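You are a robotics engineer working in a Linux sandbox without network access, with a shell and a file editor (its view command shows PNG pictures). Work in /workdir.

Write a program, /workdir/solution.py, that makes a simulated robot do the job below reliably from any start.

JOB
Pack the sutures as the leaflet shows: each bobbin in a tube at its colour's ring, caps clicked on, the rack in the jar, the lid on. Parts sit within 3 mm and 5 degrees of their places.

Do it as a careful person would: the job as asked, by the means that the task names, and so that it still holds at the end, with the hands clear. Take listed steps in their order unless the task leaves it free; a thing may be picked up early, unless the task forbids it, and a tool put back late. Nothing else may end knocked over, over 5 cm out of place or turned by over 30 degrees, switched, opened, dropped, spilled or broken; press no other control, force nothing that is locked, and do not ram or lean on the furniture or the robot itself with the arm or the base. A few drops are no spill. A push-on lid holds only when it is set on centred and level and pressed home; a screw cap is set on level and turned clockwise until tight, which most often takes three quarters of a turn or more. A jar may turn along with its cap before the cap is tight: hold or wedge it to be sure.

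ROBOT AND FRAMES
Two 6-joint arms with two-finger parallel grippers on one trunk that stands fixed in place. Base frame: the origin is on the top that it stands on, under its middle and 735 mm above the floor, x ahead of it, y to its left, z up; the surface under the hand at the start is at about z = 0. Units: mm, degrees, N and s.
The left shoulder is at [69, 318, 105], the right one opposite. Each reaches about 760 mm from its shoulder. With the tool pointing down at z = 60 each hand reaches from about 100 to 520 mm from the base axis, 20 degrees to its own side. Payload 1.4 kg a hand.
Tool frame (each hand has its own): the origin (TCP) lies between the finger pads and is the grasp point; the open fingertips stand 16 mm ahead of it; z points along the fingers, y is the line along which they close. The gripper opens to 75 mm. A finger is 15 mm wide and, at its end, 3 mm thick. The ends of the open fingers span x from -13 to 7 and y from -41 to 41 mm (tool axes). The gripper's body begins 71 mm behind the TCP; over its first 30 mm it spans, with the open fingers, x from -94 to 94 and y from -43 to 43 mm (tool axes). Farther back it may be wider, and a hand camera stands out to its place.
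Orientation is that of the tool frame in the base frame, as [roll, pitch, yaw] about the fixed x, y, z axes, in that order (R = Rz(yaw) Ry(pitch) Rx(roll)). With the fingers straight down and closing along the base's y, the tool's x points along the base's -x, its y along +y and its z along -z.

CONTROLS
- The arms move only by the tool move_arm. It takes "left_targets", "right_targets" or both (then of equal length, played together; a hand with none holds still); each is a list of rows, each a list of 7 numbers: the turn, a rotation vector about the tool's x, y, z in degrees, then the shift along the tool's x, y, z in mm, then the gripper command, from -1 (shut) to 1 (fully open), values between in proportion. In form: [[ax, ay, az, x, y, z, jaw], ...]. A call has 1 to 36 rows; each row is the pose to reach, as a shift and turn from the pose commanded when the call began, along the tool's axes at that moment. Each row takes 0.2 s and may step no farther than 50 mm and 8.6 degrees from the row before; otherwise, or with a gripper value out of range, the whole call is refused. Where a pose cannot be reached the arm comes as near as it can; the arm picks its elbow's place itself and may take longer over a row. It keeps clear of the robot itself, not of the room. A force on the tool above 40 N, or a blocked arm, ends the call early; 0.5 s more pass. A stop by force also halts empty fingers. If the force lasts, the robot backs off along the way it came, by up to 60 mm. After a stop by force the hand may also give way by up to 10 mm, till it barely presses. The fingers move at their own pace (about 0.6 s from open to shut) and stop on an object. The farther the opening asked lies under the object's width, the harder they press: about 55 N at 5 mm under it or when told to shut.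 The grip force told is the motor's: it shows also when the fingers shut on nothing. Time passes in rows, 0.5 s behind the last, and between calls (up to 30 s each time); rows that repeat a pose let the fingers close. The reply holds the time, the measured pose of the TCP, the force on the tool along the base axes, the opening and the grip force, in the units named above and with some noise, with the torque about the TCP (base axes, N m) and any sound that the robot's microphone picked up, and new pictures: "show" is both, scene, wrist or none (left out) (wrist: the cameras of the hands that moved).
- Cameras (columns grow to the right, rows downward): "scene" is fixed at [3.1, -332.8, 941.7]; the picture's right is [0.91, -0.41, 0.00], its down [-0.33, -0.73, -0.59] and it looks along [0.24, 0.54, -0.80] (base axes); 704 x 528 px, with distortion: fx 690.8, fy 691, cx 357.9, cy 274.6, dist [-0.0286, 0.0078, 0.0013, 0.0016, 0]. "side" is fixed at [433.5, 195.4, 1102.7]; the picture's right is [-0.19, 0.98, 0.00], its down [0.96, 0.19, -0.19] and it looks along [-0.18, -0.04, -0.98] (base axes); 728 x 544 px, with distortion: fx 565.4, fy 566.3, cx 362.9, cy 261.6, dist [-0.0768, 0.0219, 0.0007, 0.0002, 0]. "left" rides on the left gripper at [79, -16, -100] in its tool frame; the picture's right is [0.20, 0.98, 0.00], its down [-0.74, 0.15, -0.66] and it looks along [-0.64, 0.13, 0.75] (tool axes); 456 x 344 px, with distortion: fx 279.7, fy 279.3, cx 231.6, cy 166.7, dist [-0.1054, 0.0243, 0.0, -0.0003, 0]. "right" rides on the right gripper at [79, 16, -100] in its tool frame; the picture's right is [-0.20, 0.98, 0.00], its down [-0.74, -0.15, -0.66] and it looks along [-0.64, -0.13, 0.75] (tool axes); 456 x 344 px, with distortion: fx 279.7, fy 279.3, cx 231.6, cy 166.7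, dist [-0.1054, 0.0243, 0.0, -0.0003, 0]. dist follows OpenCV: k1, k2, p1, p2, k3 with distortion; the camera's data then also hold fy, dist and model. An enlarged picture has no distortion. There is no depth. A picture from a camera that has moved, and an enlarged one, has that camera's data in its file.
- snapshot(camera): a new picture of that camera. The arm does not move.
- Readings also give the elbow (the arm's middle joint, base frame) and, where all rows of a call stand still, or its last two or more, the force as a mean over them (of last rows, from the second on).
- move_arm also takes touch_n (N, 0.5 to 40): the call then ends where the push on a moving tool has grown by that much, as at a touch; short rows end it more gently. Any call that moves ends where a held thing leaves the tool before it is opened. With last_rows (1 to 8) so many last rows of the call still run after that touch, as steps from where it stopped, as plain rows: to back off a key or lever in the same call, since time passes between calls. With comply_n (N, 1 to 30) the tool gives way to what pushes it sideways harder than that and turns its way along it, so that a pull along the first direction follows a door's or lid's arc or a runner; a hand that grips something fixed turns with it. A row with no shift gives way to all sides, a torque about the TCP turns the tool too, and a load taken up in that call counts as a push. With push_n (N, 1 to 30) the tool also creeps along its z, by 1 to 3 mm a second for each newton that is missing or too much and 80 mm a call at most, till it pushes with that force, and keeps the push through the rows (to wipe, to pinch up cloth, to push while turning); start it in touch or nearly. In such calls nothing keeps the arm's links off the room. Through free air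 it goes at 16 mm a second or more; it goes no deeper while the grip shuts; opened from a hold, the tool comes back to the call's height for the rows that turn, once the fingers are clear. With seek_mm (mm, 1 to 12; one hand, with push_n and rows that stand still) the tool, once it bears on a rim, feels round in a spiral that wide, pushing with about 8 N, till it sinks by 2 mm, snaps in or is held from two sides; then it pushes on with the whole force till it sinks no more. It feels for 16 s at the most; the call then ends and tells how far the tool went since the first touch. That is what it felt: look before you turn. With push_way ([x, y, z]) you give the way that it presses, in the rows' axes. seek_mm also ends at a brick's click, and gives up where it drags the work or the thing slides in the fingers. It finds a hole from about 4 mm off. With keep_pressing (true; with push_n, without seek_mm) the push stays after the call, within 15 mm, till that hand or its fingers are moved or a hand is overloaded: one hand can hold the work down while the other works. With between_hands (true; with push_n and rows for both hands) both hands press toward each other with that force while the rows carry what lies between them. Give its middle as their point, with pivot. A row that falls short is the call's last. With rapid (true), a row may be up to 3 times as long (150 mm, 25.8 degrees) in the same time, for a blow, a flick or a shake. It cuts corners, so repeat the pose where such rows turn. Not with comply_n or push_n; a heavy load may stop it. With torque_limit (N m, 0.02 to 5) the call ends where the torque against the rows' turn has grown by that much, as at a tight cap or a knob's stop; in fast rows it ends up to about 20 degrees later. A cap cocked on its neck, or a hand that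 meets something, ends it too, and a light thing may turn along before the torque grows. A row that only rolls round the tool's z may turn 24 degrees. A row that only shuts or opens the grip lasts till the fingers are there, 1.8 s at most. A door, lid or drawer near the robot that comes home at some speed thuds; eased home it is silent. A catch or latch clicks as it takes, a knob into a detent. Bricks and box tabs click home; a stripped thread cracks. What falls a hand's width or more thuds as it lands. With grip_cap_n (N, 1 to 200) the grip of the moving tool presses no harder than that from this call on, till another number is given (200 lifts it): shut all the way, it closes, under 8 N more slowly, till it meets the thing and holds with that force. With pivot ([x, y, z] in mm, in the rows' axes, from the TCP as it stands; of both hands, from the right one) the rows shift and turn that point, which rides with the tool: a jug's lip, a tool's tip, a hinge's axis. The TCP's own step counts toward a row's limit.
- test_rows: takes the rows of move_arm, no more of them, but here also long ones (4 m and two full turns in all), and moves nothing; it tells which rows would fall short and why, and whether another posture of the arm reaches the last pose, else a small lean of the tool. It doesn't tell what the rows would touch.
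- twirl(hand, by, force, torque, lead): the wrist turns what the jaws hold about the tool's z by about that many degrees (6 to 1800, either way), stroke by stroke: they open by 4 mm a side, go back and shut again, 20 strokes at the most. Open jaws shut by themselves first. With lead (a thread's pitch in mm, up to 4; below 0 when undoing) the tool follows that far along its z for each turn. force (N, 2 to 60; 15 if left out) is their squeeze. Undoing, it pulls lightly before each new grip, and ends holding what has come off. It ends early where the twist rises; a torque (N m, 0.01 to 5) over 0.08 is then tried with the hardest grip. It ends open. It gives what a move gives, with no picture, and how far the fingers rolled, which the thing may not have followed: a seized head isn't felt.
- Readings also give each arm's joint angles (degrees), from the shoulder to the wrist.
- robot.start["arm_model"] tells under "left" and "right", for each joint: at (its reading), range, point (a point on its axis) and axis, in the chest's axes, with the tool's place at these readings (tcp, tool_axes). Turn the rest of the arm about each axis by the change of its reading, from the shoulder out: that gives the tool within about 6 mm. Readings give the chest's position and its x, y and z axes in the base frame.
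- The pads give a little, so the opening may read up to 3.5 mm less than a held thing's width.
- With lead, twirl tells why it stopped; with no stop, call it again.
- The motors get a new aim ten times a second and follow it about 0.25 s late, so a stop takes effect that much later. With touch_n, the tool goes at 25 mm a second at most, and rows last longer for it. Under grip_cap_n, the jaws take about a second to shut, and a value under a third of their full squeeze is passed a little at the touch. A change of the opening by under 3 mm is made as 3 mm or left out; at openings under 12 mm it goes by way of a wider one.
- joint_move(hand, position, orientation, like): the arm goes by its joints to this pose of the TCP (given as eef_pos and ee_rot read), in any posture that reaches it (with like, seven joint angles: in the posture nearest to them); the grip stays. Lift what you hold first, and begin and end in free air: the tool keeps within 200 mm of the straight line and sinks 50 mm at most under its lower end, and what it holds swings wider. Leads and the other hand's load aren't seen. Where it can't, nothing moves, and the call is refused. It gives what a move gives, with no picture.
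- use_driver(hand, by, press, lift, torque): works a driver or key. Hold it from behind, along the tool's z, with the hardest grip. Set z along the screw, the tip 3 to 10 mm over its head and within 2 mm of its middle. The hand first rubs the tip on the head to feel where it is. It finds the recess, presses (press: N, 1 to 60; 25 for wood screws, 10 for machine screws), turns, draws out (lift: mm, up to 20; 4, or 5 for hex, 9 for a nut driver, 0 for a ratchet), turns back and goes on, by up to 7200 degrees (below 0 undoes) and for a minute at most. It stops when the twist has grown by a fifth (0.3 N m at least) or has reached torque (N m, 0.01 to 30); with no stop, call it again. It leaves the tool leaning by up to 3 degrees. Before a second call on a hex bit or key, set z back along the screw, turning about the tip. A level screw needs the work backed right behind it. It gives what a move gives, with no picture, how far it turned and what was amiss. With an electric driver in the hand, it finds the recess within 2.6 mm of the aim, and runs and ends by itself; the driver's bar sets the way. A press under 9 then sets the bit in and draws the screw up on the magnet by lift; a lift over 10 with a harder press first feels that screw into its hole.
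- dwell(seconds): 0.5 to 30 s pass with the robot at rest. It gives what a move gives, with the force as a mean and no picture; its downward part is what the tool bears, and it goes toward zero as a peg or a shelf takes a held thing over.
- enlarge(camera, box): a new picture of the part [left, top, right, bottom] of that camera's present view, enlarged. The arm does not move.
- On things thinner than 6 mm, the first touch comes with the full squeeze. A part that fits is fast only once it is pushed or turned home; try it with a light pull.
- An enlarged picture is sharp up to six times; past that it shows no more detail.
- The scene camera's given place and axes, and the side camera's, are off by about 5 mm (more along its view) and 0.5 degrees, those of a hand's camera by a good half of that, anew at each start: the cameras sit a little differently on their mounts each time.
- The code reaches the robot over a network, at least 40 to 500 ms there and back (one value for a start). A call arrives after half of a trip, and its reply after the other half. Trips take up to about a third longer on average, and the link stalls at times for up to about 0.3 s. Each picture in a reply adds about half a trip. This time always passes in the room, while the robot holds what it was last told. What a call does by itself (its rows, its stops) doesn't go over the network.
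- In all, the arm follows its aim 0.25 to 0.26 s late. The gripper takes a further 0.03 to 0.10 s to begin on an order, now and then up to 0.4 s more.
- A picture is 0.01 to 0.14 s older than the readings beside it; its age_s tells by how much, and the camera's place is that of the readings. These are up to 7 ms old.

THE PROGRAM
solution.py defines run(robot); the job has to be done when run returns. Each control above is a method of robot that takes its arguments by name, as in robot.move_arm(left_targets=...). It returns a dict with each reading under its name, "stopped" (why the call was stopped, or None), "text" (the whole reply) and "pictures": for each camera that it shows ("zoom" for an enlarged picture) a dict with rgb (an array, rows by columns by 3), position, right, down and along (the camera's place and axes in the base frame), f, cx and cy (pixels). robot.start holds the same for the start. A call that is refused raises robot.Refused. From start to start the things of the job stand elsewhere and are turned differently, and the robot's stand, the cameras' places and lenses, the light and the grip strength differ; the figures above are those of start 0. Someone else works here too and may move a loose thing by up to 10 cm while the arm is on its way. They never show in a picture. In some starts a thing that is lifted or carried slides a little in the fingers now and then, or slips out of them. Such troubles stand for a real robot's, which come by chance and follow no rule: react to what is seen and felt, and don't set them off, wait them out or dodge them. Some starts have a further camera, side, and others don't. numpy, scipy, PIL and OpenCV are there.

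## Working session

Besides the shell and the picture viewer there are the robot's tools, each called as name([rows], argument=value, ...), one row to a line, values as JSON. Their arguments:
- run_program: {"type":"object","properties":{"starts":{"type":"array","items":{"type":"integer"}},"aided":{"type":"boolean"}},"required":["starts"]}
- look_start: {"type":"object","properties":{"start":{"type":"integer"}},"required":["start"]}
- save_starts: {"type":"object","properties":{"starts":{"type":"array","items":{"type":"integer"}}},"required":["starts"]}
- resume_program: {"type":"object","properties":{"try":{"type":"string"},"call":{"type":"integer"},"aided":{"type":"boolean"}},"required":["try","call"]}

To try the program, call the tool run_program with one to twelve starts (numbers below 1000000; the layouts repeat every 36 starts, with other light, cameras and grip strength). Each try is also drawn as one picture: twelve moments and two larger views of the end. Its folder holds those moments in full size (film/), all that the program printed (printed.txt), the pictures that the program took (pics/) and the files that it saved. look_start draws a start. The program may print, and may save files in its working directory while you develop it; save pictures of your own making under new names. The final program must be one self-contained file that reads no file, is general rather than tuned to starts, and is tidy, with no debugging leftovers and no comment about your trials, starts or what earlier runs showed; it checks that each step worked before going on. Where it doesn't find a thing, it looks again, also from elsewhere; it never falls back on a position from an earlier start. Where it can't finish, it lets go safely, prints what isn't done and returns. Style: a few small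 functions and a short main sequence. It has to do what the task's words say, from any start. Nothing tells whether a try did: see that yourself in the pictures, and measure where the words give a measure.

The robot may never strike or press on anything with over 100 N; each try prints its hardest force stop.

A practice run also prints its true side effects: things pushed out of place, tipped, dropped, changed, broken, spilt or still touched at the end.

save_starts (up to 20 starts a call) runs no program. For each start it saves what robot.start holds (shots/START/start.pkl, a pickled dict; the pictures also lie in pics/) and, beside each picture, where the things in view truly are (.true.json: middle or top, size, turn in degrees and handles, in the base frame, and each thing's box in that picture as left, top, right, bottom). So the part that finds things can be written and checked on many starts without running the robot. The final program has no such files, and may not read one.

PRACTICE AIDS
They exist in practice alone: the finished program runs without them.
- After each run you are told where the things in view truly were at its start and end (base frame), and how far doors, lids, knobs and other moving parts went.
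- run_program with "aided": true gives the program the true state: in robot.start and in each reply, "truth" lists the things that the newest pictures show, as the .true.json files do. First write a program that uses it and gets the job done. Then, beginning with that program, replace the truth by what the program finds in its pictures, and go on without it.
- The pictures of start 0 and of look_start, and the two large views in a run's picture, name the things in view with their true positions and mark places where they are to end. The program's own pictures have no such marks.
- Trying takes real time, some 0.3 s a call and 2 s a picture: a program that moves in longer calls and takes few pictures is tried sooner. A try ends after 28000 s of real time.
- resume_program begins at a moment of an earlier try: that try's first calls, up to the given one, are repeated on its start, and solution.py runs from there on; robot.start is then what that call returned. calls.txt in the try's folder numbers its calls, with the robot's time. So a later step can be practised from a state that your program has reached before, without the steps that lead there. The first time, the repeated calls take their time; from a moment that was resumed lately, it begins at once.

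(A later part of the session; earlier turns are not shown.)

```bash
cd /workdir; grep -n "MOVE\|RECOVER\|SEATED\|HOP\|SITS\|TRUTH MOVED\|stopped" runs/023_start205/log.txt | cut -c1-190
```

```text
155:[137  464.6] MOVE left tube to ring cost 0.79 tilt 35 az 360 -90 drop 0
197:[164  507.0] MOVE left tube to ring cost 0.81 tilt 5 az 360 30 drop 0
230:[186  545.4] MOVE left tube to ring cost 0.71 tilt 5 az 360 -30 drop 0
265:[208  582.2] MOVE left tube to ring cost 0.73 tilt 35 az 10 30 drop 0
305:[233  621.7] MOVE left tube to ring cost 0.69 tilt 30 az 360 -70 drop 0
349:[261  663.7] MOVE left tube to ring cost 0.67 tilt 35 az 20 -20 drop 0
392:[288  706.0] MOVE left bobbin to tube cost 0.78 tilt 20 az 40 -90 drop 44
438:[320  753.3] MOVE left bobbin to tube cost 0.75 tilt 5 az 50 -30 drop 36
474:[345  797.7] MOVE left bobbin to tube cost 0.55 tilt 20 az 60 -30 drop 44
513:[371  838.6] MOVE left bobbin to tube cost 0.47 tilt 25 az 40 -20 drop 36
553:[398  879.9] MOVE left bobbin to tube cost 0.36 tilt 25 az 50 -60 drop 36
596:[428  925.1] MOVE left bobbin to tube cost 0.35 tilt 25 az 50 0 drop 36
645:[462  973.0] MOVE left cap to tube cost 1.82 tilt 5 az 310 90 drop 0
680:[489 1018.1] MOVE left cap to tube cost 2.21 tilt 30 az 300 -40 drop 0
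726:[524 1071.2] MOVE left cap to tube cost 1.89 tilt 5 az 300 -140 drop 0
766:[554 1114.3] MOVE left cap to tube cost 1.61 tilt 5 az 310 -40 drop 0
797:[577 1152.6] MOVE left cap to tube cost 2.15 tilt 5 az 290 -100 drop 0
838:[608 1196.9] MOVE left cap to tube cost 2.53 tilt 5 az 300 -90 drop 0
878:[640 1259.2] MOVE right full rack to jar cost 0.64 tilt 35 az 60 20 drop 0
889:[651 1277.2] TRUTH MOVED tube rack [292.0, 187.0, 59.0] -> [287.0, 183.0, 89.0] yaw -91.0 -89.0 tilt 1
893:[653 1281.7] TRUTH MOVED tube rack [287.0, 183.0, 89.0] -> [254.0, 112.0, 210.0] yaw -89.0 -89.0 tilt 1
895:[654 1287.5] TRUTH MOVED tube rack [254.0, 112.0, 210.0] -> [257.0, -141.0, 213.0] yaw -89.0 -89.0 tilt 1
898:[656 1293.6] TRUTH MOVED tube rack [257.0, -141.0, 213.0] -> [480.0, -111.0, 224.0] yaw -89.0 -129.0 tilt 1
902:[658 1297.3] TRUTH MOVED tube rack [480.0, -111.0, 224.0] -> [482.0, -116.0, 197.0] yaw -129.0 -129.0 tilt 0
904:[659 1298.5] TRUTH MOVED tube rack [482.0, -116.0, 197.0] -> [482.0, -115.0, 200.0] yaw -129.0 -129.0 tilt 1
914:[665 1305.4] TRUTH MOVED tube rack [482.0, -115.0, 200.0] -> [483.0, -115.0, 185.0] yaw -129.0 -129.0 tilt 0
917:[666 1311.3] TRUTH MOVED tube rack [483.0, -115.0, 185.0] -> [484.0, -115.0, 123.0] yaw -129.0 -129.0 tilt 0
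919:[667 1317.3] TRUTH MOVED tube rack [484.0, -115.0, 123.0] -> [484.0, -115.0, 64.0] yaw -129.0 -129.0 tilt 0
928:[672 1324.8] SEATED full rack [2.21 1.2  0.  ]
929:[672 1324.8] SITS full rack [1.86 1.28 5.08] [0.05 0.28]
930:[672 1324.8] RECOVER the full rack does not sit right
935:[676 1331.1] MOVE right full rack to jar cost 3.78 tilt 25 az 30 30 drop 0
950:[689 1343.6] HOP (2.3+1.8j) 5.3
951:[690 1346.8] TRUTH MOVED tube rack [484.0, -115.0, 64.0] -> [480.0, -115.0, 74.0] yaw -129.0 -129.0 tilt 1
954:[692 1349.7] TRUTH MOVED tube rack [480.0, -115.0, 74.0] -> [479.0, -116.0, 64.0] yaw -129.0 -129.0 tilt 0
960:[694 1349.7] HOP (-2.3+0.7j) 5.1
961:[695 1352.9] TRUTH MOVED tube rack [479.0, -116.0, 64.0] -> [479.0, -116.0, 74.0] yaw -129.0 -129.0 tilt 0
964:[697 1356.1] TRUTH MOVED tube rack [479.0, -116.0, 74.0] -> [481.0, -116.0, 64.0] yaw -129.0 -129.0 tilt 0
970:[699 1356.1] HOP (-0.4+0.2j) 5.3
977:[704 1364.7] SEATED full rack [-0.86  0.07  0.  ]
978:[704 1364.7] SITS full rack [-1.64 -0.31  5.41] [-0.01  0.2 ]
980:[704 1364.7] MOVE right lid to jar cost 0.05 tilt 25 az 50 20 drop 0
993:[717 1385.2] TRUTH MOVED steel lid [431.0, 81.0, 19.0] -> [430.0, 79.0, 50.0] yaw 5.0 5.0 tilt 0
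996:[719 1388.8] TRUTH MOVED steel lid [430.0, 79.0, 50.0] -> [398.0, 46.0, 175.0] yaw 5.0 5.0 tilt 0
998:[720 1395.1] TRUTH MOVED steel lid [398.0, 46.0, 175.0] -> [329.0, -236.0, 224.0] yaw 5.0 -54.0 tilt 0
1001:[722 1400.6] TRUTH MOVED steel lid [329.0, -236.0, 224.0] -> [481.0, -117.0, 180.0] yaw -54.0 -25.0 tilt 0
1004:[724 1403.4] TRUTH MOVED steel lid [481.0, -117.0, 180.0] -> [482.0, -116.0, 160.0] yaw -25.0 -25.0 tilt 0
1009:[727 1408.2] TRUTH MOVED steel lid [482.0, -116.0, 160.0] -> [481.0, -116.0, 146.0] yaw -25.0 -25.0 tilt 1
1017:[731 1412.9] SITS lid [  0.58  -0.99 126.4 ] [-0.17  0.15]
```

```bash
cd /workdir; sed -n '850,980p' runs/023_start202/log.txt | cut -c1-200
```

```text
[618 1233.1] SINK 4.5 6.6 [-2.3 -0.6 -0.2]
[619 1234.6]    r  1rows last[ 0.    0.   -0.   -0.45] pos[ 522.5 -257.1  131.6] F[ 2.4 -0.1  0. ] open 20.0 gf 0.0  
[620 1236.7]    r  7rows last[-17.52  -1.02 -21.82  -0.45] pos[ 523.1 -256.5  160.9] F[-1.6  0.6 -2. ] open 20.0 gf 0.1  
[621 1236.7]  fit full rack pic621 share 0.64 at[ 522.6 -257.     6.5] lean[0.2 0.4] moved[-1.2 -2.3  1.3 -0.4 -0.1 -0.2] TRUTH-fit[ 0.2  0.6 -1.5] tilt 0
[622 1240.5]    r 10rows last[  20.37    5.16 -119.37   -0.45] pos[ 431.2 -265.   238.2] F[ 1.5 -0.2  0.7] open 20.0 gf 0.0  
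[623 1240.5]  fit jar pic623 share 0.67 at[ 521.7 -256.3    0.5] lean[-0.3  0.1] moved[ 0.  -0.5  0.4 -0.1 -0.3  0. ] TRUTH-fit[-1.4  0.1 -0.5] tilt 0
[623 1240.5]  fit full rack pic623 share 0.68 at[ 524.3 -256.6    5.7] lean[-0.1  0.2] moved[ 0.2 -0.2 -0.2 -0.1 -0.3  0.3] TRUTH-fit[-1.1  0.4 -0.7] tilt 0
[623 1240.5] SEATED full rack [ 3.05 -0.19  0.  ]
[623 1240.5] SITS full rack [ 2.6  -0.34  5.15] [-0.14  0.22]
[623 1240.5] RECOVER the full rack does not sit right
[624 1243.6]    r  6rows last[-0.55  0.37  6.02 -0.45] pos[ 433.  -264.1  233.6] F[1.8 0.5 1.7] open 20.0 gf 0.1  
[625 1243.6]  fit full rack pic625 share 0.68 at[ 524.5 -256.5    5.2] lean[-0.1  0.3] moved[ 0.1  0.2 -0.1 -0.1 -0.2 -0.1] TRUTH-fit[-1.4  0.3 -0.2] tilt 0
[626 1246.7]    r  6rows last[-0.08  0.37 -6.55 -0.45] pos[ 430.8 -263.8  240.3] F[ 0.4 -1.2  0.8] open 20.0 gf 0.1  
[627 1246.7]  fit jar pic627 share 0.68 at[ 522.  -256.3    0.2] lean[-0.3  0.2] moved[ 0.3 -0.1 -0.1 -0.2 -0.3  0. ] TRUTH-fit[-1.6  0.1 -0.1] tilt 0
[627 1246.7] MOVE right full rack to jar cost 3.21 tilt 20 az 10 10 drop 0
[628 1250.2]    r 10rows last[-49.44  -4.92 112.58  -0.2 ] pos[ 520.5 -256.   154.7] F[-3.5  0.1 -1.2] open 30.0 gf 0.0  
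[629 1250.2]  fit full rack pic629 share 0.68 at[ 524.2 -257.1    5.8] lean[-0.   0.3] moved[-0.  -0.7  0.8 -0.2 -0.2  0.1] TRUTH-fit[-1.2  0.7 -0.8] tilt 0
[630 1251.9]    r  3rows last[ 4.15  0.06  8.94 -0.2 ] pos[ 519.4 -256.7  144.7] F[4.5 1.3 1.8] open 30.0 gf 0.0  
[631 1251.9]  fit full rack pic631 share 0.66 at[ 523.5 -257.6    6.2] lean[0.1 0.3] moved[-0.1 -0.9  0.8 -0.3 -0.1 -0.2] TRUTH-fit[-0.7  1.2 -1.2] tilt 0
[632 1253.8]    r  4rows last[ 6.74  0.08 15.08 -0.2 ] pos[ 518.5 -257.6  129.4] F[3.2 0.4 0.8] open 30.0 gf 0.0  
[633 1254.9]    r  2rows last[-0.26  0.23  0.3  -0.2 ] pos[ 519.5 -257.1  130.4] F[-2.9  1.  -2.9] open 30.0 gf 0.0  
[634 1256.0]    r  2rows last[ 0.16  0.14  0.45 -0.2 ] pos[ 519.4 -257.1  129.7] F[1.6 0.8 0.9] open 30.0 gf 0.1  
[635 1256.0]  fit full rack pic635 share 0.57 at[ 524.6 -257.2    5.6] lean[-0.4  0.1] moved[ 0.5  0.1  0.   0.2 -0.4 -0. ] TRUTH-fit[-1.2  1.1 -0.6] tilt 0
[636 1258.2]    r  1rows last[ 0.  0.  0. -1.] pos[ 519.3 -256.6  129.7] F[-0.3  0.5  0.4] open 15.2 gf 35.7 {'grip_cap_n': 45} 
[637 1258.2]  fit full rack pic637 share 0.55 at[ 524.5 -257.4    5.5] lean[-0.3  0.2] moved[ 0.1 -0.1  0.2  0.1 -0.3 -0.1] TRUTH-fit[-1.2  1.2 -0.5] tilt 0
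[638 1259.8]    r  2rows last[ 0.43 -0.07  0.07 -1.  ] pos[ 519.3 -256.6  129.7] F[-0.5 -0.5  0.7] open 15.2 gf 35.9  
[639 1259.8]  fit full rack pic639 share 0.56 at[ 524.7 -257.4    5.6] lean[-0.4  0.2] moved[ 0.1 -0.1 -0.1  0.  -0.1  0. ] TRUTH-fit[-1.2  1.3 -0.6] tilt 0
[639 1259.8]  fit full rack pic639 share 0.56 at[ 524.7 -257.4    5.6] lean[-0.4  0.2] moved[ 0.1 -0.1 -0.1  0.  -0.1  0. ] TRUTH-fit[-1.2  1.3 -0.6] tilt 0
[640 1259.8]  fit jar pic640 share 0.54 at[ 521.  -256.7   -0.6] lean[0.2 0.1] moved[ 0.1 -0.4 -0.7 -0.1  0.2 -0. ] TRUTH-fit[-1.2  0.7  0.6] tilt 0
[640 1259.8] HOP (4.4-0.5j) 6.2
[641 1262.7] TRUTH MOVED tube rack [523.0, -256.0, 64.0] -> [519.0, -256.0, 73.0] yaw 46.0 46.0 tilt 0
[641 1262.7]    r  5rows last[ -4.34  -0.49 -10.93  -1.  ] pos[ 516.5 -257.2  138.6] F[-5.2  0.1 -4.2] open 15.2 gf 35.8  
[642 1263.8] TRUTH MOVED tube rack [519.0, -256.0, 73.0] -> [517.0, -257.0, 70.0] yaw 46.0 46.0 tilt 1
[642 1263.8]    r  2rows last[ 3.5   0.55  2.04 -1.  ] pos[ 515.3 -257.1  135.4] F[-2.3 -0.6 -3.3] open 15.2 gf 35.6  
[643 1265.3] TRUTH MOVED tube rack [517.0, -257.0, 70.0] -> [517.0, -257.0, 65.0] yaw 46.0 46.0 tilt 1
[643 1265.3]    r  5rows last[ 3.24  0.3   9.22 -1.  ] pos[ 514.5 -257.   130.2] F[ 1.8  1.4 -0.9] open 15.2 gf 35.8 {'touch_n': 10} {'stopped': "stopped in row 4 (right hand): the force on the tool c
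[643 1265.3] SINK 4.5 7.42 [ 1.8  1.4 -0.9]
[644 1265.3]  fit full rack pic644 share 0.54 at[ 518.6 -257.7    6.3] lean[0.2 0.3] moved[ 0.   0.1 -0.1  0.  -0.1 -0. ] TRUTH-fit[-1.8  0.4 -0.3] tilt 1
[644 1265.3]  fit full rack pic644 share 0.54 at[ 518.6 -257.7    6.3] lean[0.2 0.3] moved[ 0.   0.1 -0.1  0.  -0.1 -0. ] TRUTH-fit[-1.8  0.4 -0.3] tilt 1
[645 1265.3]  fit jar pic645 share 0.53 at[ 521.2 -256.4   -0.3] lean[0.  0.1] moved[ 0.3  0.3 -0.  -0.1  0.   0. ] TRUTH-fit[-2.2  0.3  0.3] tilt 0
[645 1265.3] HOP (0.3-0.8j) 6.6
[646 1267.9]    r  1rows last[ 0.   -0.   -0.   -0.45] pos[ 515.5 -255.6  130.7] F[-1.8 -0.2 -0.6] open 20.4 gf 0.1  
[647 1270.0]    r  7rows last[-11.17  -0.13 -25.99  -0.45] pos[ 517.4 -256.   160. ] F[-3.8 -0.5 -1.9] open 20.4 gf 0.1  
[648 1270.0]  fit full rack pic648 share 0.68 at[ 517.7 -257.8    5.7] lean[0.2 0.3] moved[-0.6 -0.7  0.8 -0.3 -0.1 -0.1] TRUTH-fit[-0.9  0.5 -0.7] tilt 0
[649 1273.8]    r 10rows last[  48.05    4.63 -106.28   -0.45] pos[ 433.1 -264.5  239.1] F[ 1.1  0.  -0.8] open 20.4 gf 0.1  
[650 1273.8]  fit jar pic650 share 0.67 at[ 521.9 -256.8    0.4] lean[-0.4  0.2] moved[ 0.7 -0.4  0.5 -0.2 -0.4 -0. ] TRUTH-fit[-2.5  0.6 -0.4] tilt 0
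[650 1273.8]  fit full rack pic650 share 0.69 at[ 518.5 -258.     5.6] lean[-0.2  0.2] moved[-0.1  0.3 -0.1 -0.  -0.3  0. ] TRUTH-fit[-1.3  0.8 -0.6] tilt 0
[650 1273.8] SEATED full rack [-2.79 -1.11  0.  ]
[650 1273.8] SITS full rack [-3.39 -1.16  5.22] [-0.17  0.18]
[650 1273.8] RECOVER the full rack does not sit right
[651 1276.9]    r  6rows last[ 5.46 -0.61  3.51 -0.45] pos[ 428.5 -265.7  233.9] F[ 2.9 -0.1  0.9] open 20.4 gf 0.0  
[652 1276.9]  fit full rack pic652 share 0.66 at[ 518.6 -258.9    5.6] lean[-0.2  0.2] moved[ 0.7 -0.6  0.3 -0.1 -0.3 -0.1] TRUTH-fit[-1.4  1.6 -0.6] tilt 0
[653 1279.9]    r  6rows last[-5.16  0.31 -4.23 -0.45] pos[ 431.8 -265.5  240.3] F[-2.4 -0.4 -1.7] open 20.4 gf 0.0  
[654 1279.9]  fit jar pic654 share 0.67 at[ 521.5 -257.4    0.2] lean[-0.3  0.1] moved[ 0.7 -0.6 -0.  -0.1 -0.3  0. ] TRUTH-fit[-2.2  1.3 -0.2] tilt 0
[654 1279.9] MOVE right full rack to jar cost 3.21 tilt 20 az 10 10 drop 0
[655 1283.2]    r 10rows last[-43.24  -5.88 109.18  -0.2 ] pos[ 512.1 -259.1  155.1] F[5.4 0.6 2.4] open 30.3 gf 0.2  
[656 1283.2]  fit full rack pic656 share 0.67 at[ 518.5 -257.4    6.1] lean[-0.2  0.1] moved[-0.3 -0.1  0.9  0.  -0.2  0.1] TRUTH-fit[-1.3  0.3 -1.1] tilt 0
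[657 1284.9]    r  3rows last[ 3.51  2.29  9.59 -0.2 ] pos[ 513.4 -256.   145.4] F[-5.8 -0.4 -2.6] open 30.3 gf 0.0  
[658 1284.9]  fit full rack pic658 share 0.66 at[ 517.5 -256.8    5.7] lean[0.1 0.4] moved[-0.3 -0.3  0.2 -0.3 -0.2  0.1] TRUTH-fit[-0.5 -0.6 -0.7] tilt 0
[659 1286.8]    r  4rows last[ 6.7   1.78 15.88 -0.2 ] pos[ 512.5 -255.2  127.6] F[3.2 0.4 1.2] open 30.3 gf 0.1  
[660 1288.0]    r  2rows last[-0.3  -0.21 -0.11 -0.2 ] pos[ 512.5 -255.2  127.6] F[ 3.6 -0.2  2.1] open 30.3 gf 0.1  
[661 1289.1]    r  2rows last[-0.3  -0.21 -0.11 -0.2 ] pos[ 513.5 -255.5  128.5] F[-2.2 -0.8 -1.3] open 30.3 gf 0.1  
[662 1289.1]  fit full rack pic662 share 0.59 at[ 518.5 -257.1    5.6] lean[-0.5  0.2] moved[ 0.9  0.5  0.2  0.1 -0.5 -0. ] TRUTH-fit[-1.  -0.2 -0.6] tilt 0
[663 1291.0]    r  1rows last[ 0.  0.  0. -1.] pos[ 513.6 -255.8  128. ] F[ 0.2 -0.3 -0.5] open 15.2 gf 40.4 {'grip_cap_n': 45} 
[664 1291.0]  fit full rack pic664 share 0.58 at[ 518.4 -256.5    5.7] lean[-0.5  0.2] moved[ 0.4  0.3  0.4  0.2 -0.5  0.1] TRUTH-fit[-1.9  0.3 -0.7] tilt 0
[665 1292.5]    r  2rows last[ 0.31 -0.13  0.59 -1.  ] pos[ 513.4 -255.9  127.8] F[4.  0.4 4.5] open 15.2 gf 40.7  
[666 1292.5]  fit full rack pic666 share 0.57 at[ 518.3 -256.8    5.5] lean[-0.6  0.2] moved[ 0.1  0.  -0.   0.1 -0.1  0.1] TRUTH-fit[-1.7  0.6 -0.5] tilt 0
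[666 1292.5]  fit full rack pic666 share 0.57 at[ 518.3 -256.8    5.5] lean[-0.6  0.2] moved[ 0.1  0.  -0.   0.1 -0.1  0.1] TRUTH-fit[-1.7  0.6 -0.5] tilt 0
[667 1292.5]  fit jar pic667 share 0.54 at[ 520.4 -256.3   -1. ] lean[0.3 0.1] moved[-0.   0.  -1.1 -0.1  0.3 -0. ] TRUTH-fit[-1.8  0.1  1. ] tilt 0
[667 1292.5] HOP (-1.6-0.4j) 6.4
[668 1295.4] TRUTH MOVED tube rack [517.0, -257.0, 65.0] -> [516.0, -256.0, 74.0] yaw 46.0 46.0 tilt 0
[668 1295.4]    r  5rows last[ -4.24  -0.63 -10.85  -1.  ] pos[ 513.6 -256.5  138.5] F[-3.2  0.1 -3.6] open 15.2 gf 40.2  
[669 1296.5] TRUTH MOVED tube rack [516.0, -256.0, 74.0] -> [517.0, -256.0, 71.0] yaw 46.0 46.0 tilt 1
[669 1296.5]    r  2rows last[-0.87 -0.34  3.96 -1.  ] pos[ 515.1 -256.2  135.3] F[-4.1 -0.2 -2.6] open 15.2 gf 40.8  
[670 1298.5] TRUTH MOVED tube rack [517.0, -256.0, 71.0] -> [517.0, -256.0, 65.0] yaw 46.0 46.0 tilt 1
[670 1298.5]    r  6rows last[ 3.67  0.28  9.68 -1.  ] pos[ 514.7 -257.1  128.4] F[5.1 2.  4. ] open 15.2 gf 40.5 {'touch_n': 10} {'stopped': "stopped in row 6 (right hand): the force on the tool chan
[670 1298.5] SINK 4.5 7.64 [5.1 2.  4. ]
[671 1298.5]  fit full rack pic671 share 0.56 at[ 518.3 -257.6    6.1] lean[0.1 0.1] moved[ 0. -0.  0. -0. -0.  0.] TRUTH-fit[-1.4  1.5 -0.1] tilt 1
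[671 1298.5]  fit full rack pic671 share 0.56 at[ 518.3 -257.6    6.1] lean[0.1 0.1] moved[ 0. -0.  0. -0. -0.  0.] TRUTH-fit[-1.4  1.5 -0.1] tilt 1
[672 1298.5]  fit jar pic672 share 0.55 at[ 520.9 -257.3   -0.6] lean[0.1 0.1] moved[-0.6  0.1 -0.1 -0.1  0.1 -0. ] TRUTH-fit[-2.   1.2  0.6] tilt 0
[672 1298.5] HOP (0.2-0.3j) 6.7
[673 1300.8]    r  1rows last[ 0.    0.    0.   -0.45] pos[ 514.8 -257.   128.4] F[ 0.   0.3 -0.7] open 20.0 gf 0.0  
[674 1303.0]    r  7rows last[-10.42  -0.86 -25.9   -0.45] pos[ 515.1 -257.   156.4] F[-3.4 -0.6 -1.8] open 20.0 gf 0.1  
[675 1303.0]  fit full rack pic675 share 0.68 at[ 516.9 -258.3    5.8] lean[0.3 0.4] moved[-0.4 -1.7  1.1 -0.5 -0.1 -0.1] TRUTH-fit[-1.2  1.8 -0.8] tilt 0
[676 1306.6]    r 10rows last[  46.56    4.38 -107.93   -0.45] pos[ 430.8 -265.3  237.8] F[ 1.9 -0.2  1.2] open 20.0 gf 0.1  
[677 1306.6]  fit jar pic677 share 0.67 at[ 521.4 -257.7    0.3] lean[-0.3  0.2] moved[ 0.6 -0.4  0.6 -0.2 -0.3 -0. ] TRUTH-fit[-2.1  1.5 -0.3] tilt 0
[677 1306.6]  fit full rack pic677 share 0.69 at[ 518.2 -258.2    5.4] lean[-0.1  0.2] moved[ 0.2 -0.2 -0.5 -0.1 -0.3  0.1] TRUTH-fit[-2.1  1.9 -0.4] tilt 0
[677 1306.6] SEATED full rack [-2.84 -0.31  0.  ]
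[677 1306.6] SITS full rack [-3.2  -0.48  5.08] [-0.15  0.25]
[677 1306.6] RECOVER the full rack does not sit right
[678 1309.6]    r  6rows last[ 4.67 -0.01  3.37 -0.45] pos[ 427.7 -265.3  232.9] F[2.3 0.  2.6] open 20.0 gf 0.0  
[679 1309.6]  fit full rack pic679 share 0.67 at[ 518.4 -257.8    5.5] lean[-0.2  0.3] moved[-0.2 -0.6  0.3 -0.1 -0.3 -0.1] TRUTH-fit[-2.2  1.5 -0.5] tilt 0
[680 1312.8]    r  6rows last[-5.15 -0.64 -4.61 -0.45] pos[ 430.8 -265.1  239. ] F[2.6 1.  2.7] open 20.0 gf 0.1  
[681 1312.8]  fit jar pic681 share 0.68 at[ 521.6 -257.3    0.4] lean[-0.3  0.1] moved[ 0.2 -0.7  0.3 -0.1 -0.3 -0. ] TRUTH-fit[-2.2  1.1 -0.4] tilt 0
[681 1312.8] MOVE right full rack to jar cost 3.23 tilt 20 az 10 10 drop 0
[682 1316.2]    r 10rows last[-44.77  -3.34 108.82  -0.2 ] pos[ 512.7 -256.   155.6] F[ 4.2 -0.3  2.4] open 30.0 gf 0.0  
[683 1316.2]  fit full rack pic683 share 0.68 at[ 517.6 -256.5    6.3] lean[-0.   0.3] moved[-0.4 -1.   1.  -0.2 -0.3  0.1] TRUTH-fit[-1.5  0.2 -1.3] tilt 0
[684 1317.9]    r  3rows last[ 3.92  1.25  9.27 -0.2 ] pos[ 513.  -255.1  145.1] F[-2.1 -1.4 -1.9] open 30.0 gf 0.0  
[685 1317.9]  fit full rack pic685 share 0.66 at[ 517.3 -255.9    6.1] lean[-0.   0.4] moved[ 0.3 -0.6  0.4 -0.3 -0.3  0.1] TRUTH-fit[-1.3 -0.5 -1.1] tilt 0
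[686 1319.8]    r  4rows last[ 6.46  1.15 15.67 -0.2 ] pos[ 513.2 -254.7  128.9] F[3.6 0.1 0.7] open 30.0 gf 0.1  
[687 1319.8]  fit full rack pic687 share 0.60 at[ 518.2 -255.8    5.7] lean[-0.3  0.2] moved[ 0.5 -0.2  0.2  0.  -0.4 -0.1] TRUTH-fit[-1.9 -0.5 -0.7] tilt 0
[688 1321.7]    r  1rows last[ 0.  0.  0. -1.] pos[ 513.6 -254.7  129.2] F[-3.3  0.  -0.1] open 15.2 gf 44.3 {'grip_cap_n': 45} 
[689 1321.7]  fit full rack pic689 share 0.57 at[ 518.3 -255.8    6.4] lean[-0.4  0.3] moved[ 0.1  0.   1.1  0.1 -0.5 -0. ] TRUTH-fit[-1.8 -0.5 -1.4] tilt 0
[690 1323.2]    r  2rows last[-0.19 -0.18 -0.12 -1.  ] pos[ 513.6 -255.5  129.3] F[-3.6 -0.3  0. ] open 15.2 gf 43.8  
[691 1323.2]  fit full rack pic691 share 0.57 at[ 518.  -256.6    6. ] lean[-0.5  0.2] moved[ 0.1  0.  -0.  -0.1 -0.1 -0. ] TRUTH-fit[-1.5  0.4 -1. ] tilt 0
[691 1323.2]  fit full rack pic691 share 0.57 at[ 518.  -256.6    6. ] lean[-0.5  0.2] moved[ 0.1  0.  -0.  -0.1 -0.1 -0. ] TRUTH-fit[-1.5  0.4 -1. ] tilt 0
[692 1323.2]  fit jar pic692 share 0.54 at[ 520.6 -256.2   -0.4] lean[0.1 0.1] moved[ 0.1  0.  -0.6 -0.1  0.1 -0. ] TRUTH-fit[-1.7  0.   0.4] tilt 0
[692 1323.2] HOP (-1.3-0.1j) 6.5
[693 1326.2] TRUTH MOVED tube rack [517.0, -256.0, 65.0] -> [516.0, -256.0, 75.0] yaw 46.0 46.0 tilt 0
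[693 1326.2]    r  5rows last[ -3.99  -1.05 -10.74  -1.  ] pos[ 513.4 -256.8  139.7] F[-1.9 -0.9 -3.2] open 15.2 gf 44.3  
[694 1327.3]    r  2rows last[-0.42 -0.32  3.74 -1.  ] pos[ 514.5 -256.5  137.4] F[-3.5 -0.9 -4.2] open 15.2 gf 43.9  
[695 1329.3] TRUTH MOVED tube rack [516.0, -256.0, 75.0] -> [517.0, -255.0, 64.0] yaw 46.0 46.0 tilt 1
[695 1329.3]    r  6rows last[ 3.85  0.34  9.74 -1.  ] pos[ 514.4 -256.5  128.9] F[-3.2  0.4 -1.1] open 15.2 gf 43.2 {'touch_n': 10} 
[695 1329.3] SINK 4.5 6.8 [-3.2  0.4 -1.1]
[696 1329.3]  fit full rack pic696 share 0.56 at[ 518.3 -257.2    5.8] lean[-0.1  0.1] moved[-0.  0. -0.  0. -0.  0.] TRUTH-fit[-1.2  2.1 -0.8] tilt 1
[696 1329.3]  fit full rack pic696 share 0.56 at[ 518.3 -257.2    5.8] lean[-0.1  0.1] moved[-0.  0. -0.  0. -0.  0.] TRUTH-fit[-1.2  2.1 -0.8] tilt 1
[697 1329.3]  fit jar pic697 share 0.53 at[ 520.7 -257.5   -0.9] lean[0.1 0. ] moved[ 0.1 -0.2 -0.7 -0.   0.1 -0. ] TRUTH-fit[-1.8  1.5  0.9] tilt 0
[697 1329.3] HOP (-0.2+0.4j) 6.7
[698 1331.6]    r  1rows last[ 0.    0.    0.   -0.45] pos[ 514.9 -256.2  128.4] F[-3.1  0.6 -1. ] open 20.0 gf 0.0  
[699 1334.0]    r  7rows last[-10.55  -0.89 -26.69  -0.45] pos[ 516.5 -255.6  157.2] F[-4.7 -0.1 -1. ] open 20.0 gf 0.0  
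[700 1334.0]  fit full rack pic700 share 0.67 at[ 517.4 -256.1    5.5] lean[0.1 0.3] moved[-0.6 -1.2  1.  -0.3 -0.2  0.1] TRUTH-fit[-1.5  0.8 -0.5] tilt 0
[701 1337.8]    r 10rows last[  47.86    3.33 -107.63   -0.45] pos[ 432.1 -266.2  237.4] F[2.8 0.3 2.3] open 20.0 gf 0.0  
[702 1337.8]  fit jar pic702 share 0.68 at[ 521.5 -258.4    0.5] lean[-0.4  0.2] moved[ 0.8 -0.9  0.9 -0.2 -0.4  0. ] TRUTH-fit[-2.1  2.2 -0.5] tilt 0
[702 1337.8]  fit full rack pic702 share 0.68 at[ 518.3 -258.     5.6] lean[-0.2  0.2] moved[ 0.8  0.4 -0.3  0.  -0.3 -0.1] TRUTH-fit[-2.   2.8 -0.6] tilt 0
[702 1337.8] SEATED full rack [-2.78  0.42  0.  ]
[702 1337.8] SITS full rack [-3.21  0.42  5.15] [-0.21  0.2 ]
[702 1337.8] RECOVER the full rack does not sit right
[703 1340.9]    r  6rows last[ 4.62  0.65  2.79 -0.45] pos[ 427.6 -265.4  232.3] F[ 2.5 -0.3  2.2] open 20.0 gf 0.0  
[704 1340.9]  fit full rack pic704 share 0.66 at[ 518.1 -256.4    5.5] lean[-0.1  0.3] moved[ 0.7  0.   0.2 -0.1 -0.3  0.1] TRUTH-fit[-1.9  1.2 -0.5] tilt 0
[705 1344.1]    r  6rows last[-5.11 -1.37 -4.79 -0.45] pos[ 430.8 -266.4  239.7] F[ 1.5 -0.6  0.6] open 20.0 gf 0.1  
[706 1344.1]  fit jar pic706 share 0.68 at[ 521.2 -257.9    0.4] lean[-0.3  0.2] moved[ 0.8 -0.6  0.1 -0.2 -0.3 -0. ] TRUTH-fit[-1.8  1.7 -0.4] tilt 0
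```

```bash
cd /workdir; ls runs/022_start205/pics | grep png | tail -42 | tr '\n' ' '; python - <<'EOF'
import cv2,numpy as np
ids=[283,285,287,289,291,296,298,300,302]
ims=[]
for i in ids:
    im=cv2.imread(f'/workdir/runs/022_start205/pics/{i:03d}_zoom.png')
    if im is None: print('no',i); continue
    im=cv2.resize(im,(456,344),interpolation=cv2.INTER_AREA); cv2.putText(im,str(i),(5,20),0,.7,(0,255,255),2); ims.append(im)
while len(ims)%3: ims.append(0*ims[0])
cv2.imwrite('/workdir/view/a.png',np.vstack([np.hstack(ims[k:k+3]) for k in range(0,len(ims),3)]))
EOF
```

```text
299_zoom.png 301_zoom.png 303_zoom.png 305_zoom.png 307_zoom.png 309_zoom.png 311_zoom.png 312_zoom.png 314_zoom.png 315_zoom.png 320_zoom.png 323_zoom.png 325_zoom.png 327_zoom.png 329_zoom.png 331_zoom.png 336_zoom.png 338_zoom.png 340_zoom.png 343_zoom.png 345_zoom.png 347_zoom.png 349_zoom.png 351_zoom.png 353_zoom.png 355_zoom.png 357_zoom.png 359_zoom.png 361_zoom.png 364_zoom.png 366_zoom.png 368_zoom.png 370_zoom.png 374_zoom.png 376_zoom.png 378_zoom.png 380_zoom.png 384_zoom.png 386_zoom.png 388_zoom.png 390_zoom.png 392_zoom.png no 285
no 289
no 298
no 300
no 302[ WARN:0@0.029] global loadsave.cpp:275 findDecoder imread_('/workdir/runs/022_start205/pics/285_zoom.png'): can't open/read file: check file path/integrity
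[ WARN:0@0.055] global loadsave.cpp:275 findDecoder imread_('/workdir/runs/022_start205/pics/289_zoom.png'): can't open/read file: check file path/integrity
[ WARN:0@0.094] global loadsave.cpp:275 findDecoder imread_('/workdir/runs/022_start205/pics/298_zoom.png'): can't open/read file: check file path/integrity
[ WARN:0@0.094] global loadsave.cpp:275 findDecoder imread_('/workdir/runs/022_start205/pics/300_zoom.png'): can't open/read file: check file path/integrity
[ WARN:0@0.094] global loadsave.cpp:275 findDecoder imread_('/workdir/runs/022_start205/pics/302_zoom.png'): can't open/read file: check file path/integrity
```

View /workdir/view/a.png

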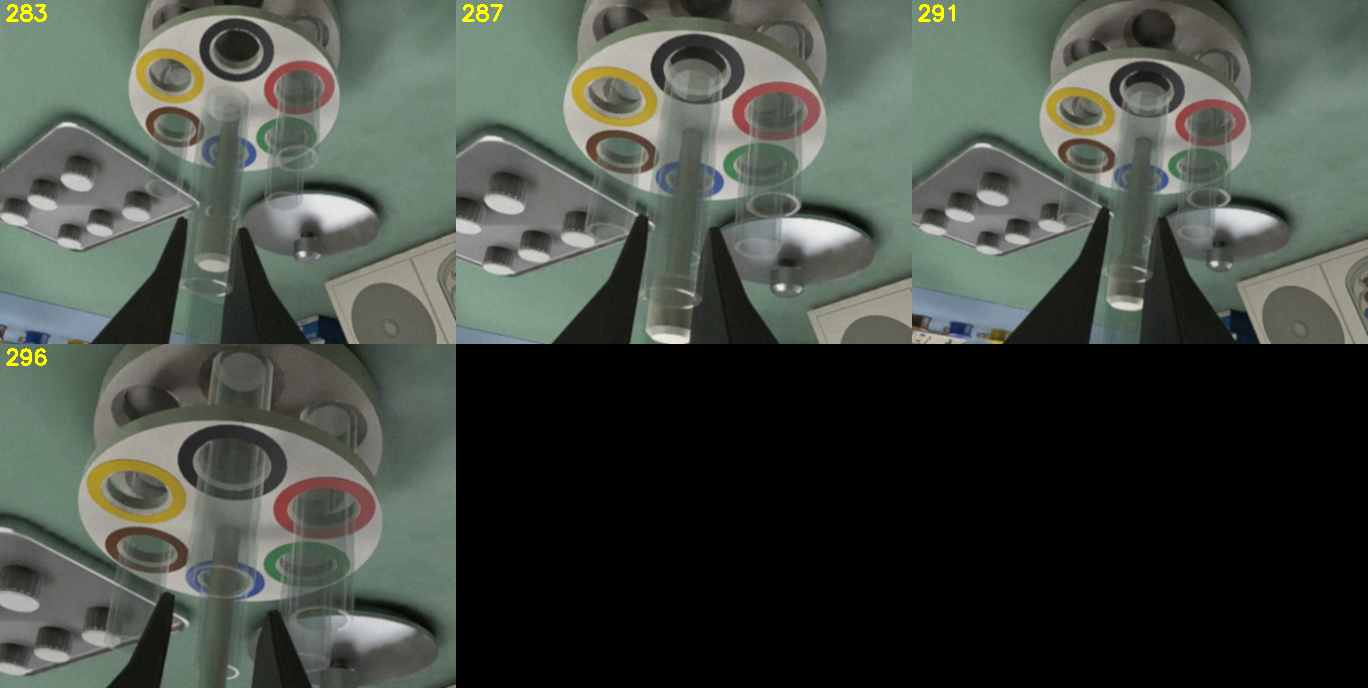

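```bash
cd /workdir; cat > dev/v3.py <<'EOF'
# python v3.py cols folder id id ...  -> view/a.png from a run's own pics
import cv2,numpy as np,sys
cols=int(sys.argv[1]);ims=[]
for i in map(int,sys.argv[3:]):
    im=cv2.imread(f'/workdir/runs/{sys.argv[2]}/pics/{i:03d}_zoom.png')
    if im is None: continue
    im=cv2.resize(im,(456,344),interpolation=cv2.INTER_AREA); cv2.putText(im,str(i),(5,20),0,.7,(0,255,255),2); ims.append(im)
while len(ims)%cols: ims.append(0*ims[0])
cv2.imwrite('/workdir/view/a.png',np.vstack([np.hstack(ims[k:k+cols]) for k in range(0,len(ims),cols)]))
EOF
python dev/v3.py 3 022_start205 323 325 327 329 331 336 338 340 343; sed -n '385,440p' runs/023_start205/log.txt | cut -c1-190 | head -24
```

```text
[285  702.6]    l 14rows last[18.34 -0.18 26.14 -1.  ] pos[252.4 190.7  74.9] F[-1.5  0.   2.1] open 15.9 gf 42.5 {'touch_n': 10} 
[285  702.6] SINK 3.5 3.77 [-1.5  0.   2.1]
[286  703.8]    l  1rows last[-0.    0.    0.   -0.43] pos[252.2 190.6  74.1] F[-1.5  0.9  0.7] open 21.9 gf 0.0  
[287  706.0]    l  7rows last[-15.62   0.2  -22.71  -0.43] pos[252.3 191.  101.4] F[-0.8  0.7  0.2] open 21.9 gf 0.0  
[288  706.0]  fit rack pic288 share 0.74 at[291.8 187.5   0.9] lean[-0.2  0.2] moved[-0.4  0.2  0.5 -0.2 -0.2 -0. ] TRUTH-fit[-1.6  0.3 -0.9] tilt 0
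[288  706.0]  fit tube pic288 share 0.57 at[258.9 187.6   4.6] lean[ 0.4 -0.1] moved[ 0.2 -0.2 -0.2  0.3  0.2  0. ] TRUTH-fit[-1.2  0.4 -0.6] tilt 0
[288  706.0] COSTS [0.35 0.36 0.49 0.55 0.76 0.78]
[288  706.0] MOVE left bobbin to tube cost 0.78 tilt 20 az 40 -90 drop 44
[289  713.2]    l 25rows last[ 72.84 298.92 -41.92  -0.31] pos[280.8 499.5  96.6] F[-0.4 -0.2  0.7] open 25.9 gf 0.0  
[290  713.2]  fit block of bobbins pic290 share 0.70 at[255.1 452.4   0.9] lean[ 0. -0.] moved[ 0.3  0.1  0.1  0.  -0.  -0.2] 
[290  713.2]  fit bobbin pic290 share 0.81 at[286.6 502.    5.9] lean[ 0.  -0.1] moved[ 0.2  0.4  0.   0.  -0.   0. ] TRUTH-fit[-0.6 -2.  -0.9] tilt 0
[291  715.1]    l  3rows last[ 3.7  -1.64 10.36 -0.31] pos[281.4 498.6  84.6] F[-0.6 -0.3  0.8] open 25.9 gf 0.1  
[292  715.1]  fit block of bobbins pic292 share 0.66 at[255.1 452.    0.7] lean[-0.1 -0.1] moved[-0.4  0.1  0.3 -0.  -0.1 -0.1] 
[292  715.1]  fit bobbin pic292 share 0.77 at[287.  502.    5.8] lean[-0.  -0.1] moved[ 0.1  0.1  0.   0.  -0.   0. ] TRUTH-fit[-1.  -2.  -0.8] tilt 0
[293  717.2]    l  4rows last[ 5.85 -0.52 17.08 -0.31] pos[281.8 497.7  65.8] F[-0.4  0.9  1.2] open 25.9 gf 0.2  
[294  718.4]    l  2rows last[-0.32  0.17 -0.11 -0.31] pos[281.8 497.7  65.8] F[-0.3  0.3  0.6] open 25.9 gf 0.1  
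[295  719.6]    l  2rows last[-0.32  0.17 -0.11 -0.31] pos[281.5 498.4  65.8] F[-0.6 -1.2  0.6] open 25.9 gf 0.1  
[296  719.6]  fit block of bobbins pic296 share 0.59 at[254.2 452.9   0.6] lean[-0.1 -0.3] moved[-0.8 -0.2  0.2  0.1 -0.3  0.2] 
[296  719.6]  fit bobbin pic296 share 0.72 at[286.  503.4   5.8] lean[-0.  -0.4] moved[-0.1 -0.  -0.   0.  -0.1  0. ] TRUTH-fit[-0.  -3.2 -0.8] tilt 0
[297  721.4]    l  2rows last[-0.22  1.46 -0.13 -0.31] pos[280.7 500.   65.6] F[-0.7 -2.1 -0.1] open 25.9 gf 0.0  
[298  721.4]  fit block of bobbins pic298 share 0.57 at[254.6 453.2   0.4] lean[-0.1 -0.1] moved[-0.3 -0.2  0.1  0.  -0.2 -0. ] 
[298  721.4]  fit bobbin pic298 share 0.73 at[286.5 503.6   5.5] lean[-0.  -0.3] moved[-0.   0.4 -0.   0.1 -0.1  0. ] TRUTH-fit[-0.5 -3.4 -0.5] tilt 0
[299  723.5]    l  1rows last[-0.  0.  0. -1.] pos[281.3 499.3  65.9] F[-0.3 -0.4  0.2] open 10.5 gf 43.2 {'grip_cap_n': 45} 
[300  723.5]  fit block of bobbins pic300 share 0.53 at[255.2 452.8   0.5] lean[-0.1 -0.2] moved[-1.1 -0.   0.3  0.  -0.2 -0.1] 
```

View /workdir/view/a.png

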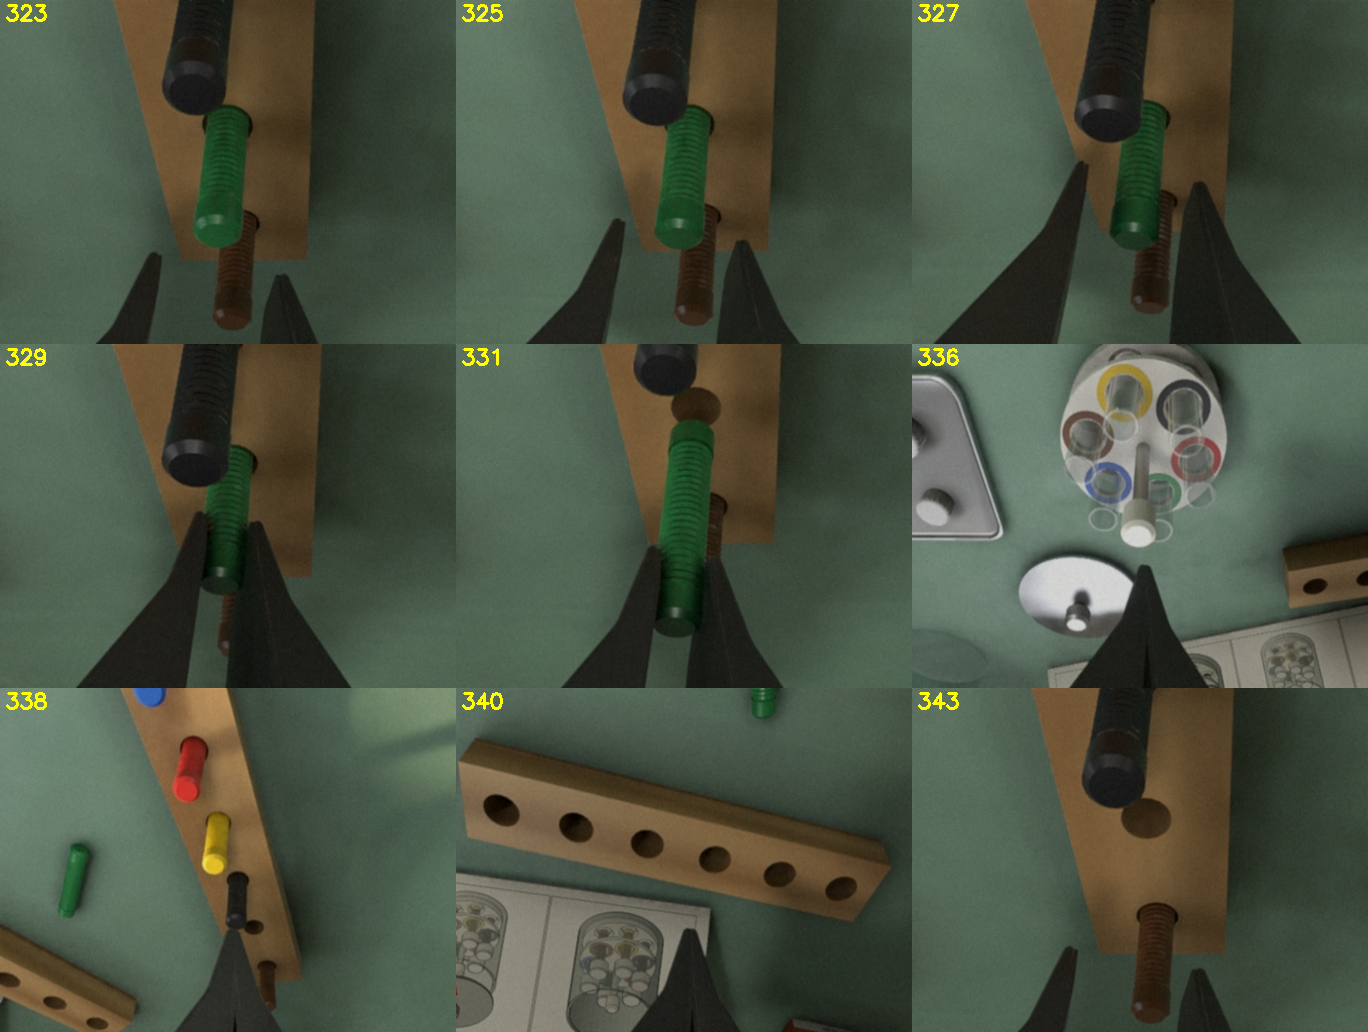

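```bash
cd /workdir; ls runs/*/log.txt | wc -l; grep -H "RECOVER" runs/0{13,14,15,16,17,18,19,20,21,23}*/log.txt | grep -v "does not sit right" | cut -c1-230; echo; grep -oh "'stopped': [\"'][^}]*" runs/0{13,14,15,16,17,18,19,20,21,23}*/log.txt | sed 's/[0-9.]\+/N/g' | sort | uniq -c | sort -rn | cut -c1-260 | head; grep -oh "'heard': [^}]*" runs/0*/log.txt | sed 's/[0-9.]\+/N/g' | sort | uniq -c | sort -rn | head
```

```text
96
runs/015_start0/log.txt:[497  880.8] RECOVER the cap is not where it was
runs/015_start0/log.txt:[667 1094.7] RECOVER stopped in row 4 (right hand): the held thing left the tool; the commanded pose is now the measured one
runs/015_start14/log.txt:[711 1257.9] RECOVER the fingers do not get to the jar
runs/015_start27/log.txt:[844 1101.3] RECOVER the lid is not where it was
runs/015_start8/log.txt:[517  867.0] RECOVER the cap is not where it was
runs/015_start9/log.txt:[691 1019.7] RECOVER the lid is not where it was
runs/015_start9/log.txt:[701 1050.3] RECOVER the lid is not where it was
runs/015_start9/log.txt:[711 1080.8] RECOVER the lid is not where it was
runs/016_start11/log.txt:[476  902.9] RECOVER the cap is not where it was
runs/016_start15/log.txt:[215  553.6] RECOVER the block of tubes is not where it was
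runs/016_start15/log.txt:[219  564.1] RECOVER the block of tubes is not where it was
runs/016_start15/log.txt:[223  574.7] RECOVER the block of tubes is not where it was
runs/016_start15/log.txt:[227  585.3] RECOVER the block of tubes is not where it was
runs/016_start15/log.txt:[231  595.7] RECOVER the block of tubes is not where it was
runs/016_start15/log.txt:[235  606.2] RECOVER the block of tubes is not where it was
runs/016_start15/log.txt:[239  616.7] RECOVER the block of tubes is not where it was
runs/016_start29/log.txt:[513  986.8] RECOVER the cap is not where it was
runs/016_start29/log.txt:[683 1237.9] RECOVER stopped in row 7 (right hand): the held thing left the tool; the commanded pose is now the measured one
runs/016_start29/log.txt:[703 1288.9] RECOVER stopped in row 6 (right hand): the held thing left the tool; the commanded pose is now the measured one
runs/016_start9/log.txt:[535  983.2] RECOVER the cap is not where it was
runs/016_start9/log.txt:[601 1103.5] RECOVER the cap is not where it was
runs/016_start9/log.txt:[802 1410.5] RECOVER the lid is not where it was
runs/017_start13/log.txt:[571 1025.0] RECOVER the cap is not where it was
runs/017_start15/log.txt:[411  830.0] RECOVER the bobbin is not where it was
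runs/017_start15/log.txt:[419  842.2] RECOVER the bobbin is not where it was
runs/017_start15/log.txt:[425  852.7] RECOVER the bobbin is not where it was
runs/017_start15/log.txt:[746 1292.8] RECOVER the lid is not where it was
runs/017_start15/log.txt:[758 1327.3] RECOVER the jar is not where it was
runs/017_start15/log.txt:[767 1364.4] RECOVER the jar is not where it was
runs/017_start18/log.txt:[167  523.4] RECOVER the block of tubes is not where it was
runs/017_start5/log.txt:[412  866.9] RECOVER the cap is not where it was
runs/017_start6/log.txt:[677 1293.7] RECOVER stopped in row 27 (right hand): the held thing left the tool; the commanded pose is now the measured one
runs/017_start6/log.txt:[682 1304.7] RECOVER the lid is not where it was
runs/017_start7/log.txt:[516 1038.2] RECOVER the cap is not where it was
runs/018_start12/log.txt:[258  614.8] RECOVER the rack is not where it was
runs/018_start12/log.txt:[693 1225.0] RECOVER the lid is not where it was
runs/018_start12/log.txt:[703 1265.3] RECOVER the lid is not where it was
runs/018_start18/log.txt:[168  533.3] RECOVER the block of tubes is not where it was
runs/018_start21/log.txt:[187  515.0] RECOVER stopped in row 7 (left hand): the force on the tool passed its limit at 42 N (the readings are from after the stop); the commanded pose is now the measured one
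runs/018_start28/log.txt:[143  461.2] RECOVER the block of tubes is not where it was
runs/018_start28/log.txt:[147  470.0] RECOVER the tube is not where it was
runs/018_start28/log.txt:[151  478.9] RECOVER the tube is not where it was
runs/018_start28/log.txt:[155  487.6] RECOVER the tube is not where it was
runs/018_start28/log.txt:[159  496.5] RECOVER the tube is not where it was
runs/018_start28/log.txt:[163  505.5] RECOVER the tube is not where it was
runs/018_start28/log.txt:[175  522.7] RECOVER the fingers have missed the tube
runs/018_start32/log.txt:[563 1107.0] RECOVER the cap does not go in
runs/018_start32/log.txt:[691 1288.3] RECOVER the cap does not go in
runs/018_start32/log.txt:[826 1478.4] RECOVER the cap does not go in
runs/018_start32/log.txt:[946 1654.9] RECOVER the cap does not go in
runs/018_start32/log.txt:[1082 1843.7] RECOVER the cap does not go in
runs/018_start32/log.txt:[1214 2036.5] RECOVER the cap does not go in
runs/018_start32/log.txt:[1343 2226.2] RECOVER the cap does not go in
runs/019_start35/log.txt:[608 1066.4] RECOVER the cap is not where it was
runs/019_start48/log.txt:[250  622.2] RECOVER the rack is not where it was
runs/019_start54/log.txt:[172  484.9] RECOVER the block of tubes is not where it was
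runs/019_start54/log.txt:[468  877.1] RECOVER the cap is not where it was
runs/019_start63/log.txt:[416  824.3] RECOVER the bobbin does not go in
runs/020_start102/log.txt:[564  903.1] RECOVER the cap is not where it was
runs/020_start54/log.txt:[169  471.7] RECOVER the block of tubes is not where it was
runs/020_start71/log.txt:[462  845.8] RECOVER the cap is not where it was
runs/020_start96/log.txt:[452  773.9] RECOVER the bobbin does not go in
runs/020_start96/log.txt:[525  857.6] RECOVER the cap is not where it was
runs/020_start99/log.txt:[559 1045.1] RECOVER the jar is not where it was
runs/021_start132/log.txt:[463  878.1] RECOVER the cap is not where it was
runs/021_start138/log.txt:[177  470.4] RECOVER the rack is not where it was
runs/021_start42/log.txt:[458 1023.5] RECOVER the cap is not where it was

     17 'stopped': "stopped in row N (right hand): the force on the tool changed by as much as was asked; the commanded pose now lies on the row's line, as far along as the tool got"
      3 'stopped': "stopped in row N (left hand): the force on the tool changed by as much as was asked; the commanded pose now lies on the row's line, as far along as the tool got"
      2 'stopped': 'stopped in row N (right hand): the held thing left the tool; the commanded pose is now the measured one', 'heard': 'thud'
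      2 'stopped': 'stopped in row N (right hand): the held thing left the tool; the commanded pose is now the measured one'
      1 'stopped': 'stopped in row N (left hand): the force on the tool passed its limit at N N (the readings are from after the stop); the commanded pose is now the measured one'
    484 'heard': 'snap'
      2 'heard': 'thud'
      1 'heard': 'snap', 'stops so far': 'N, the hardest at N N'
```

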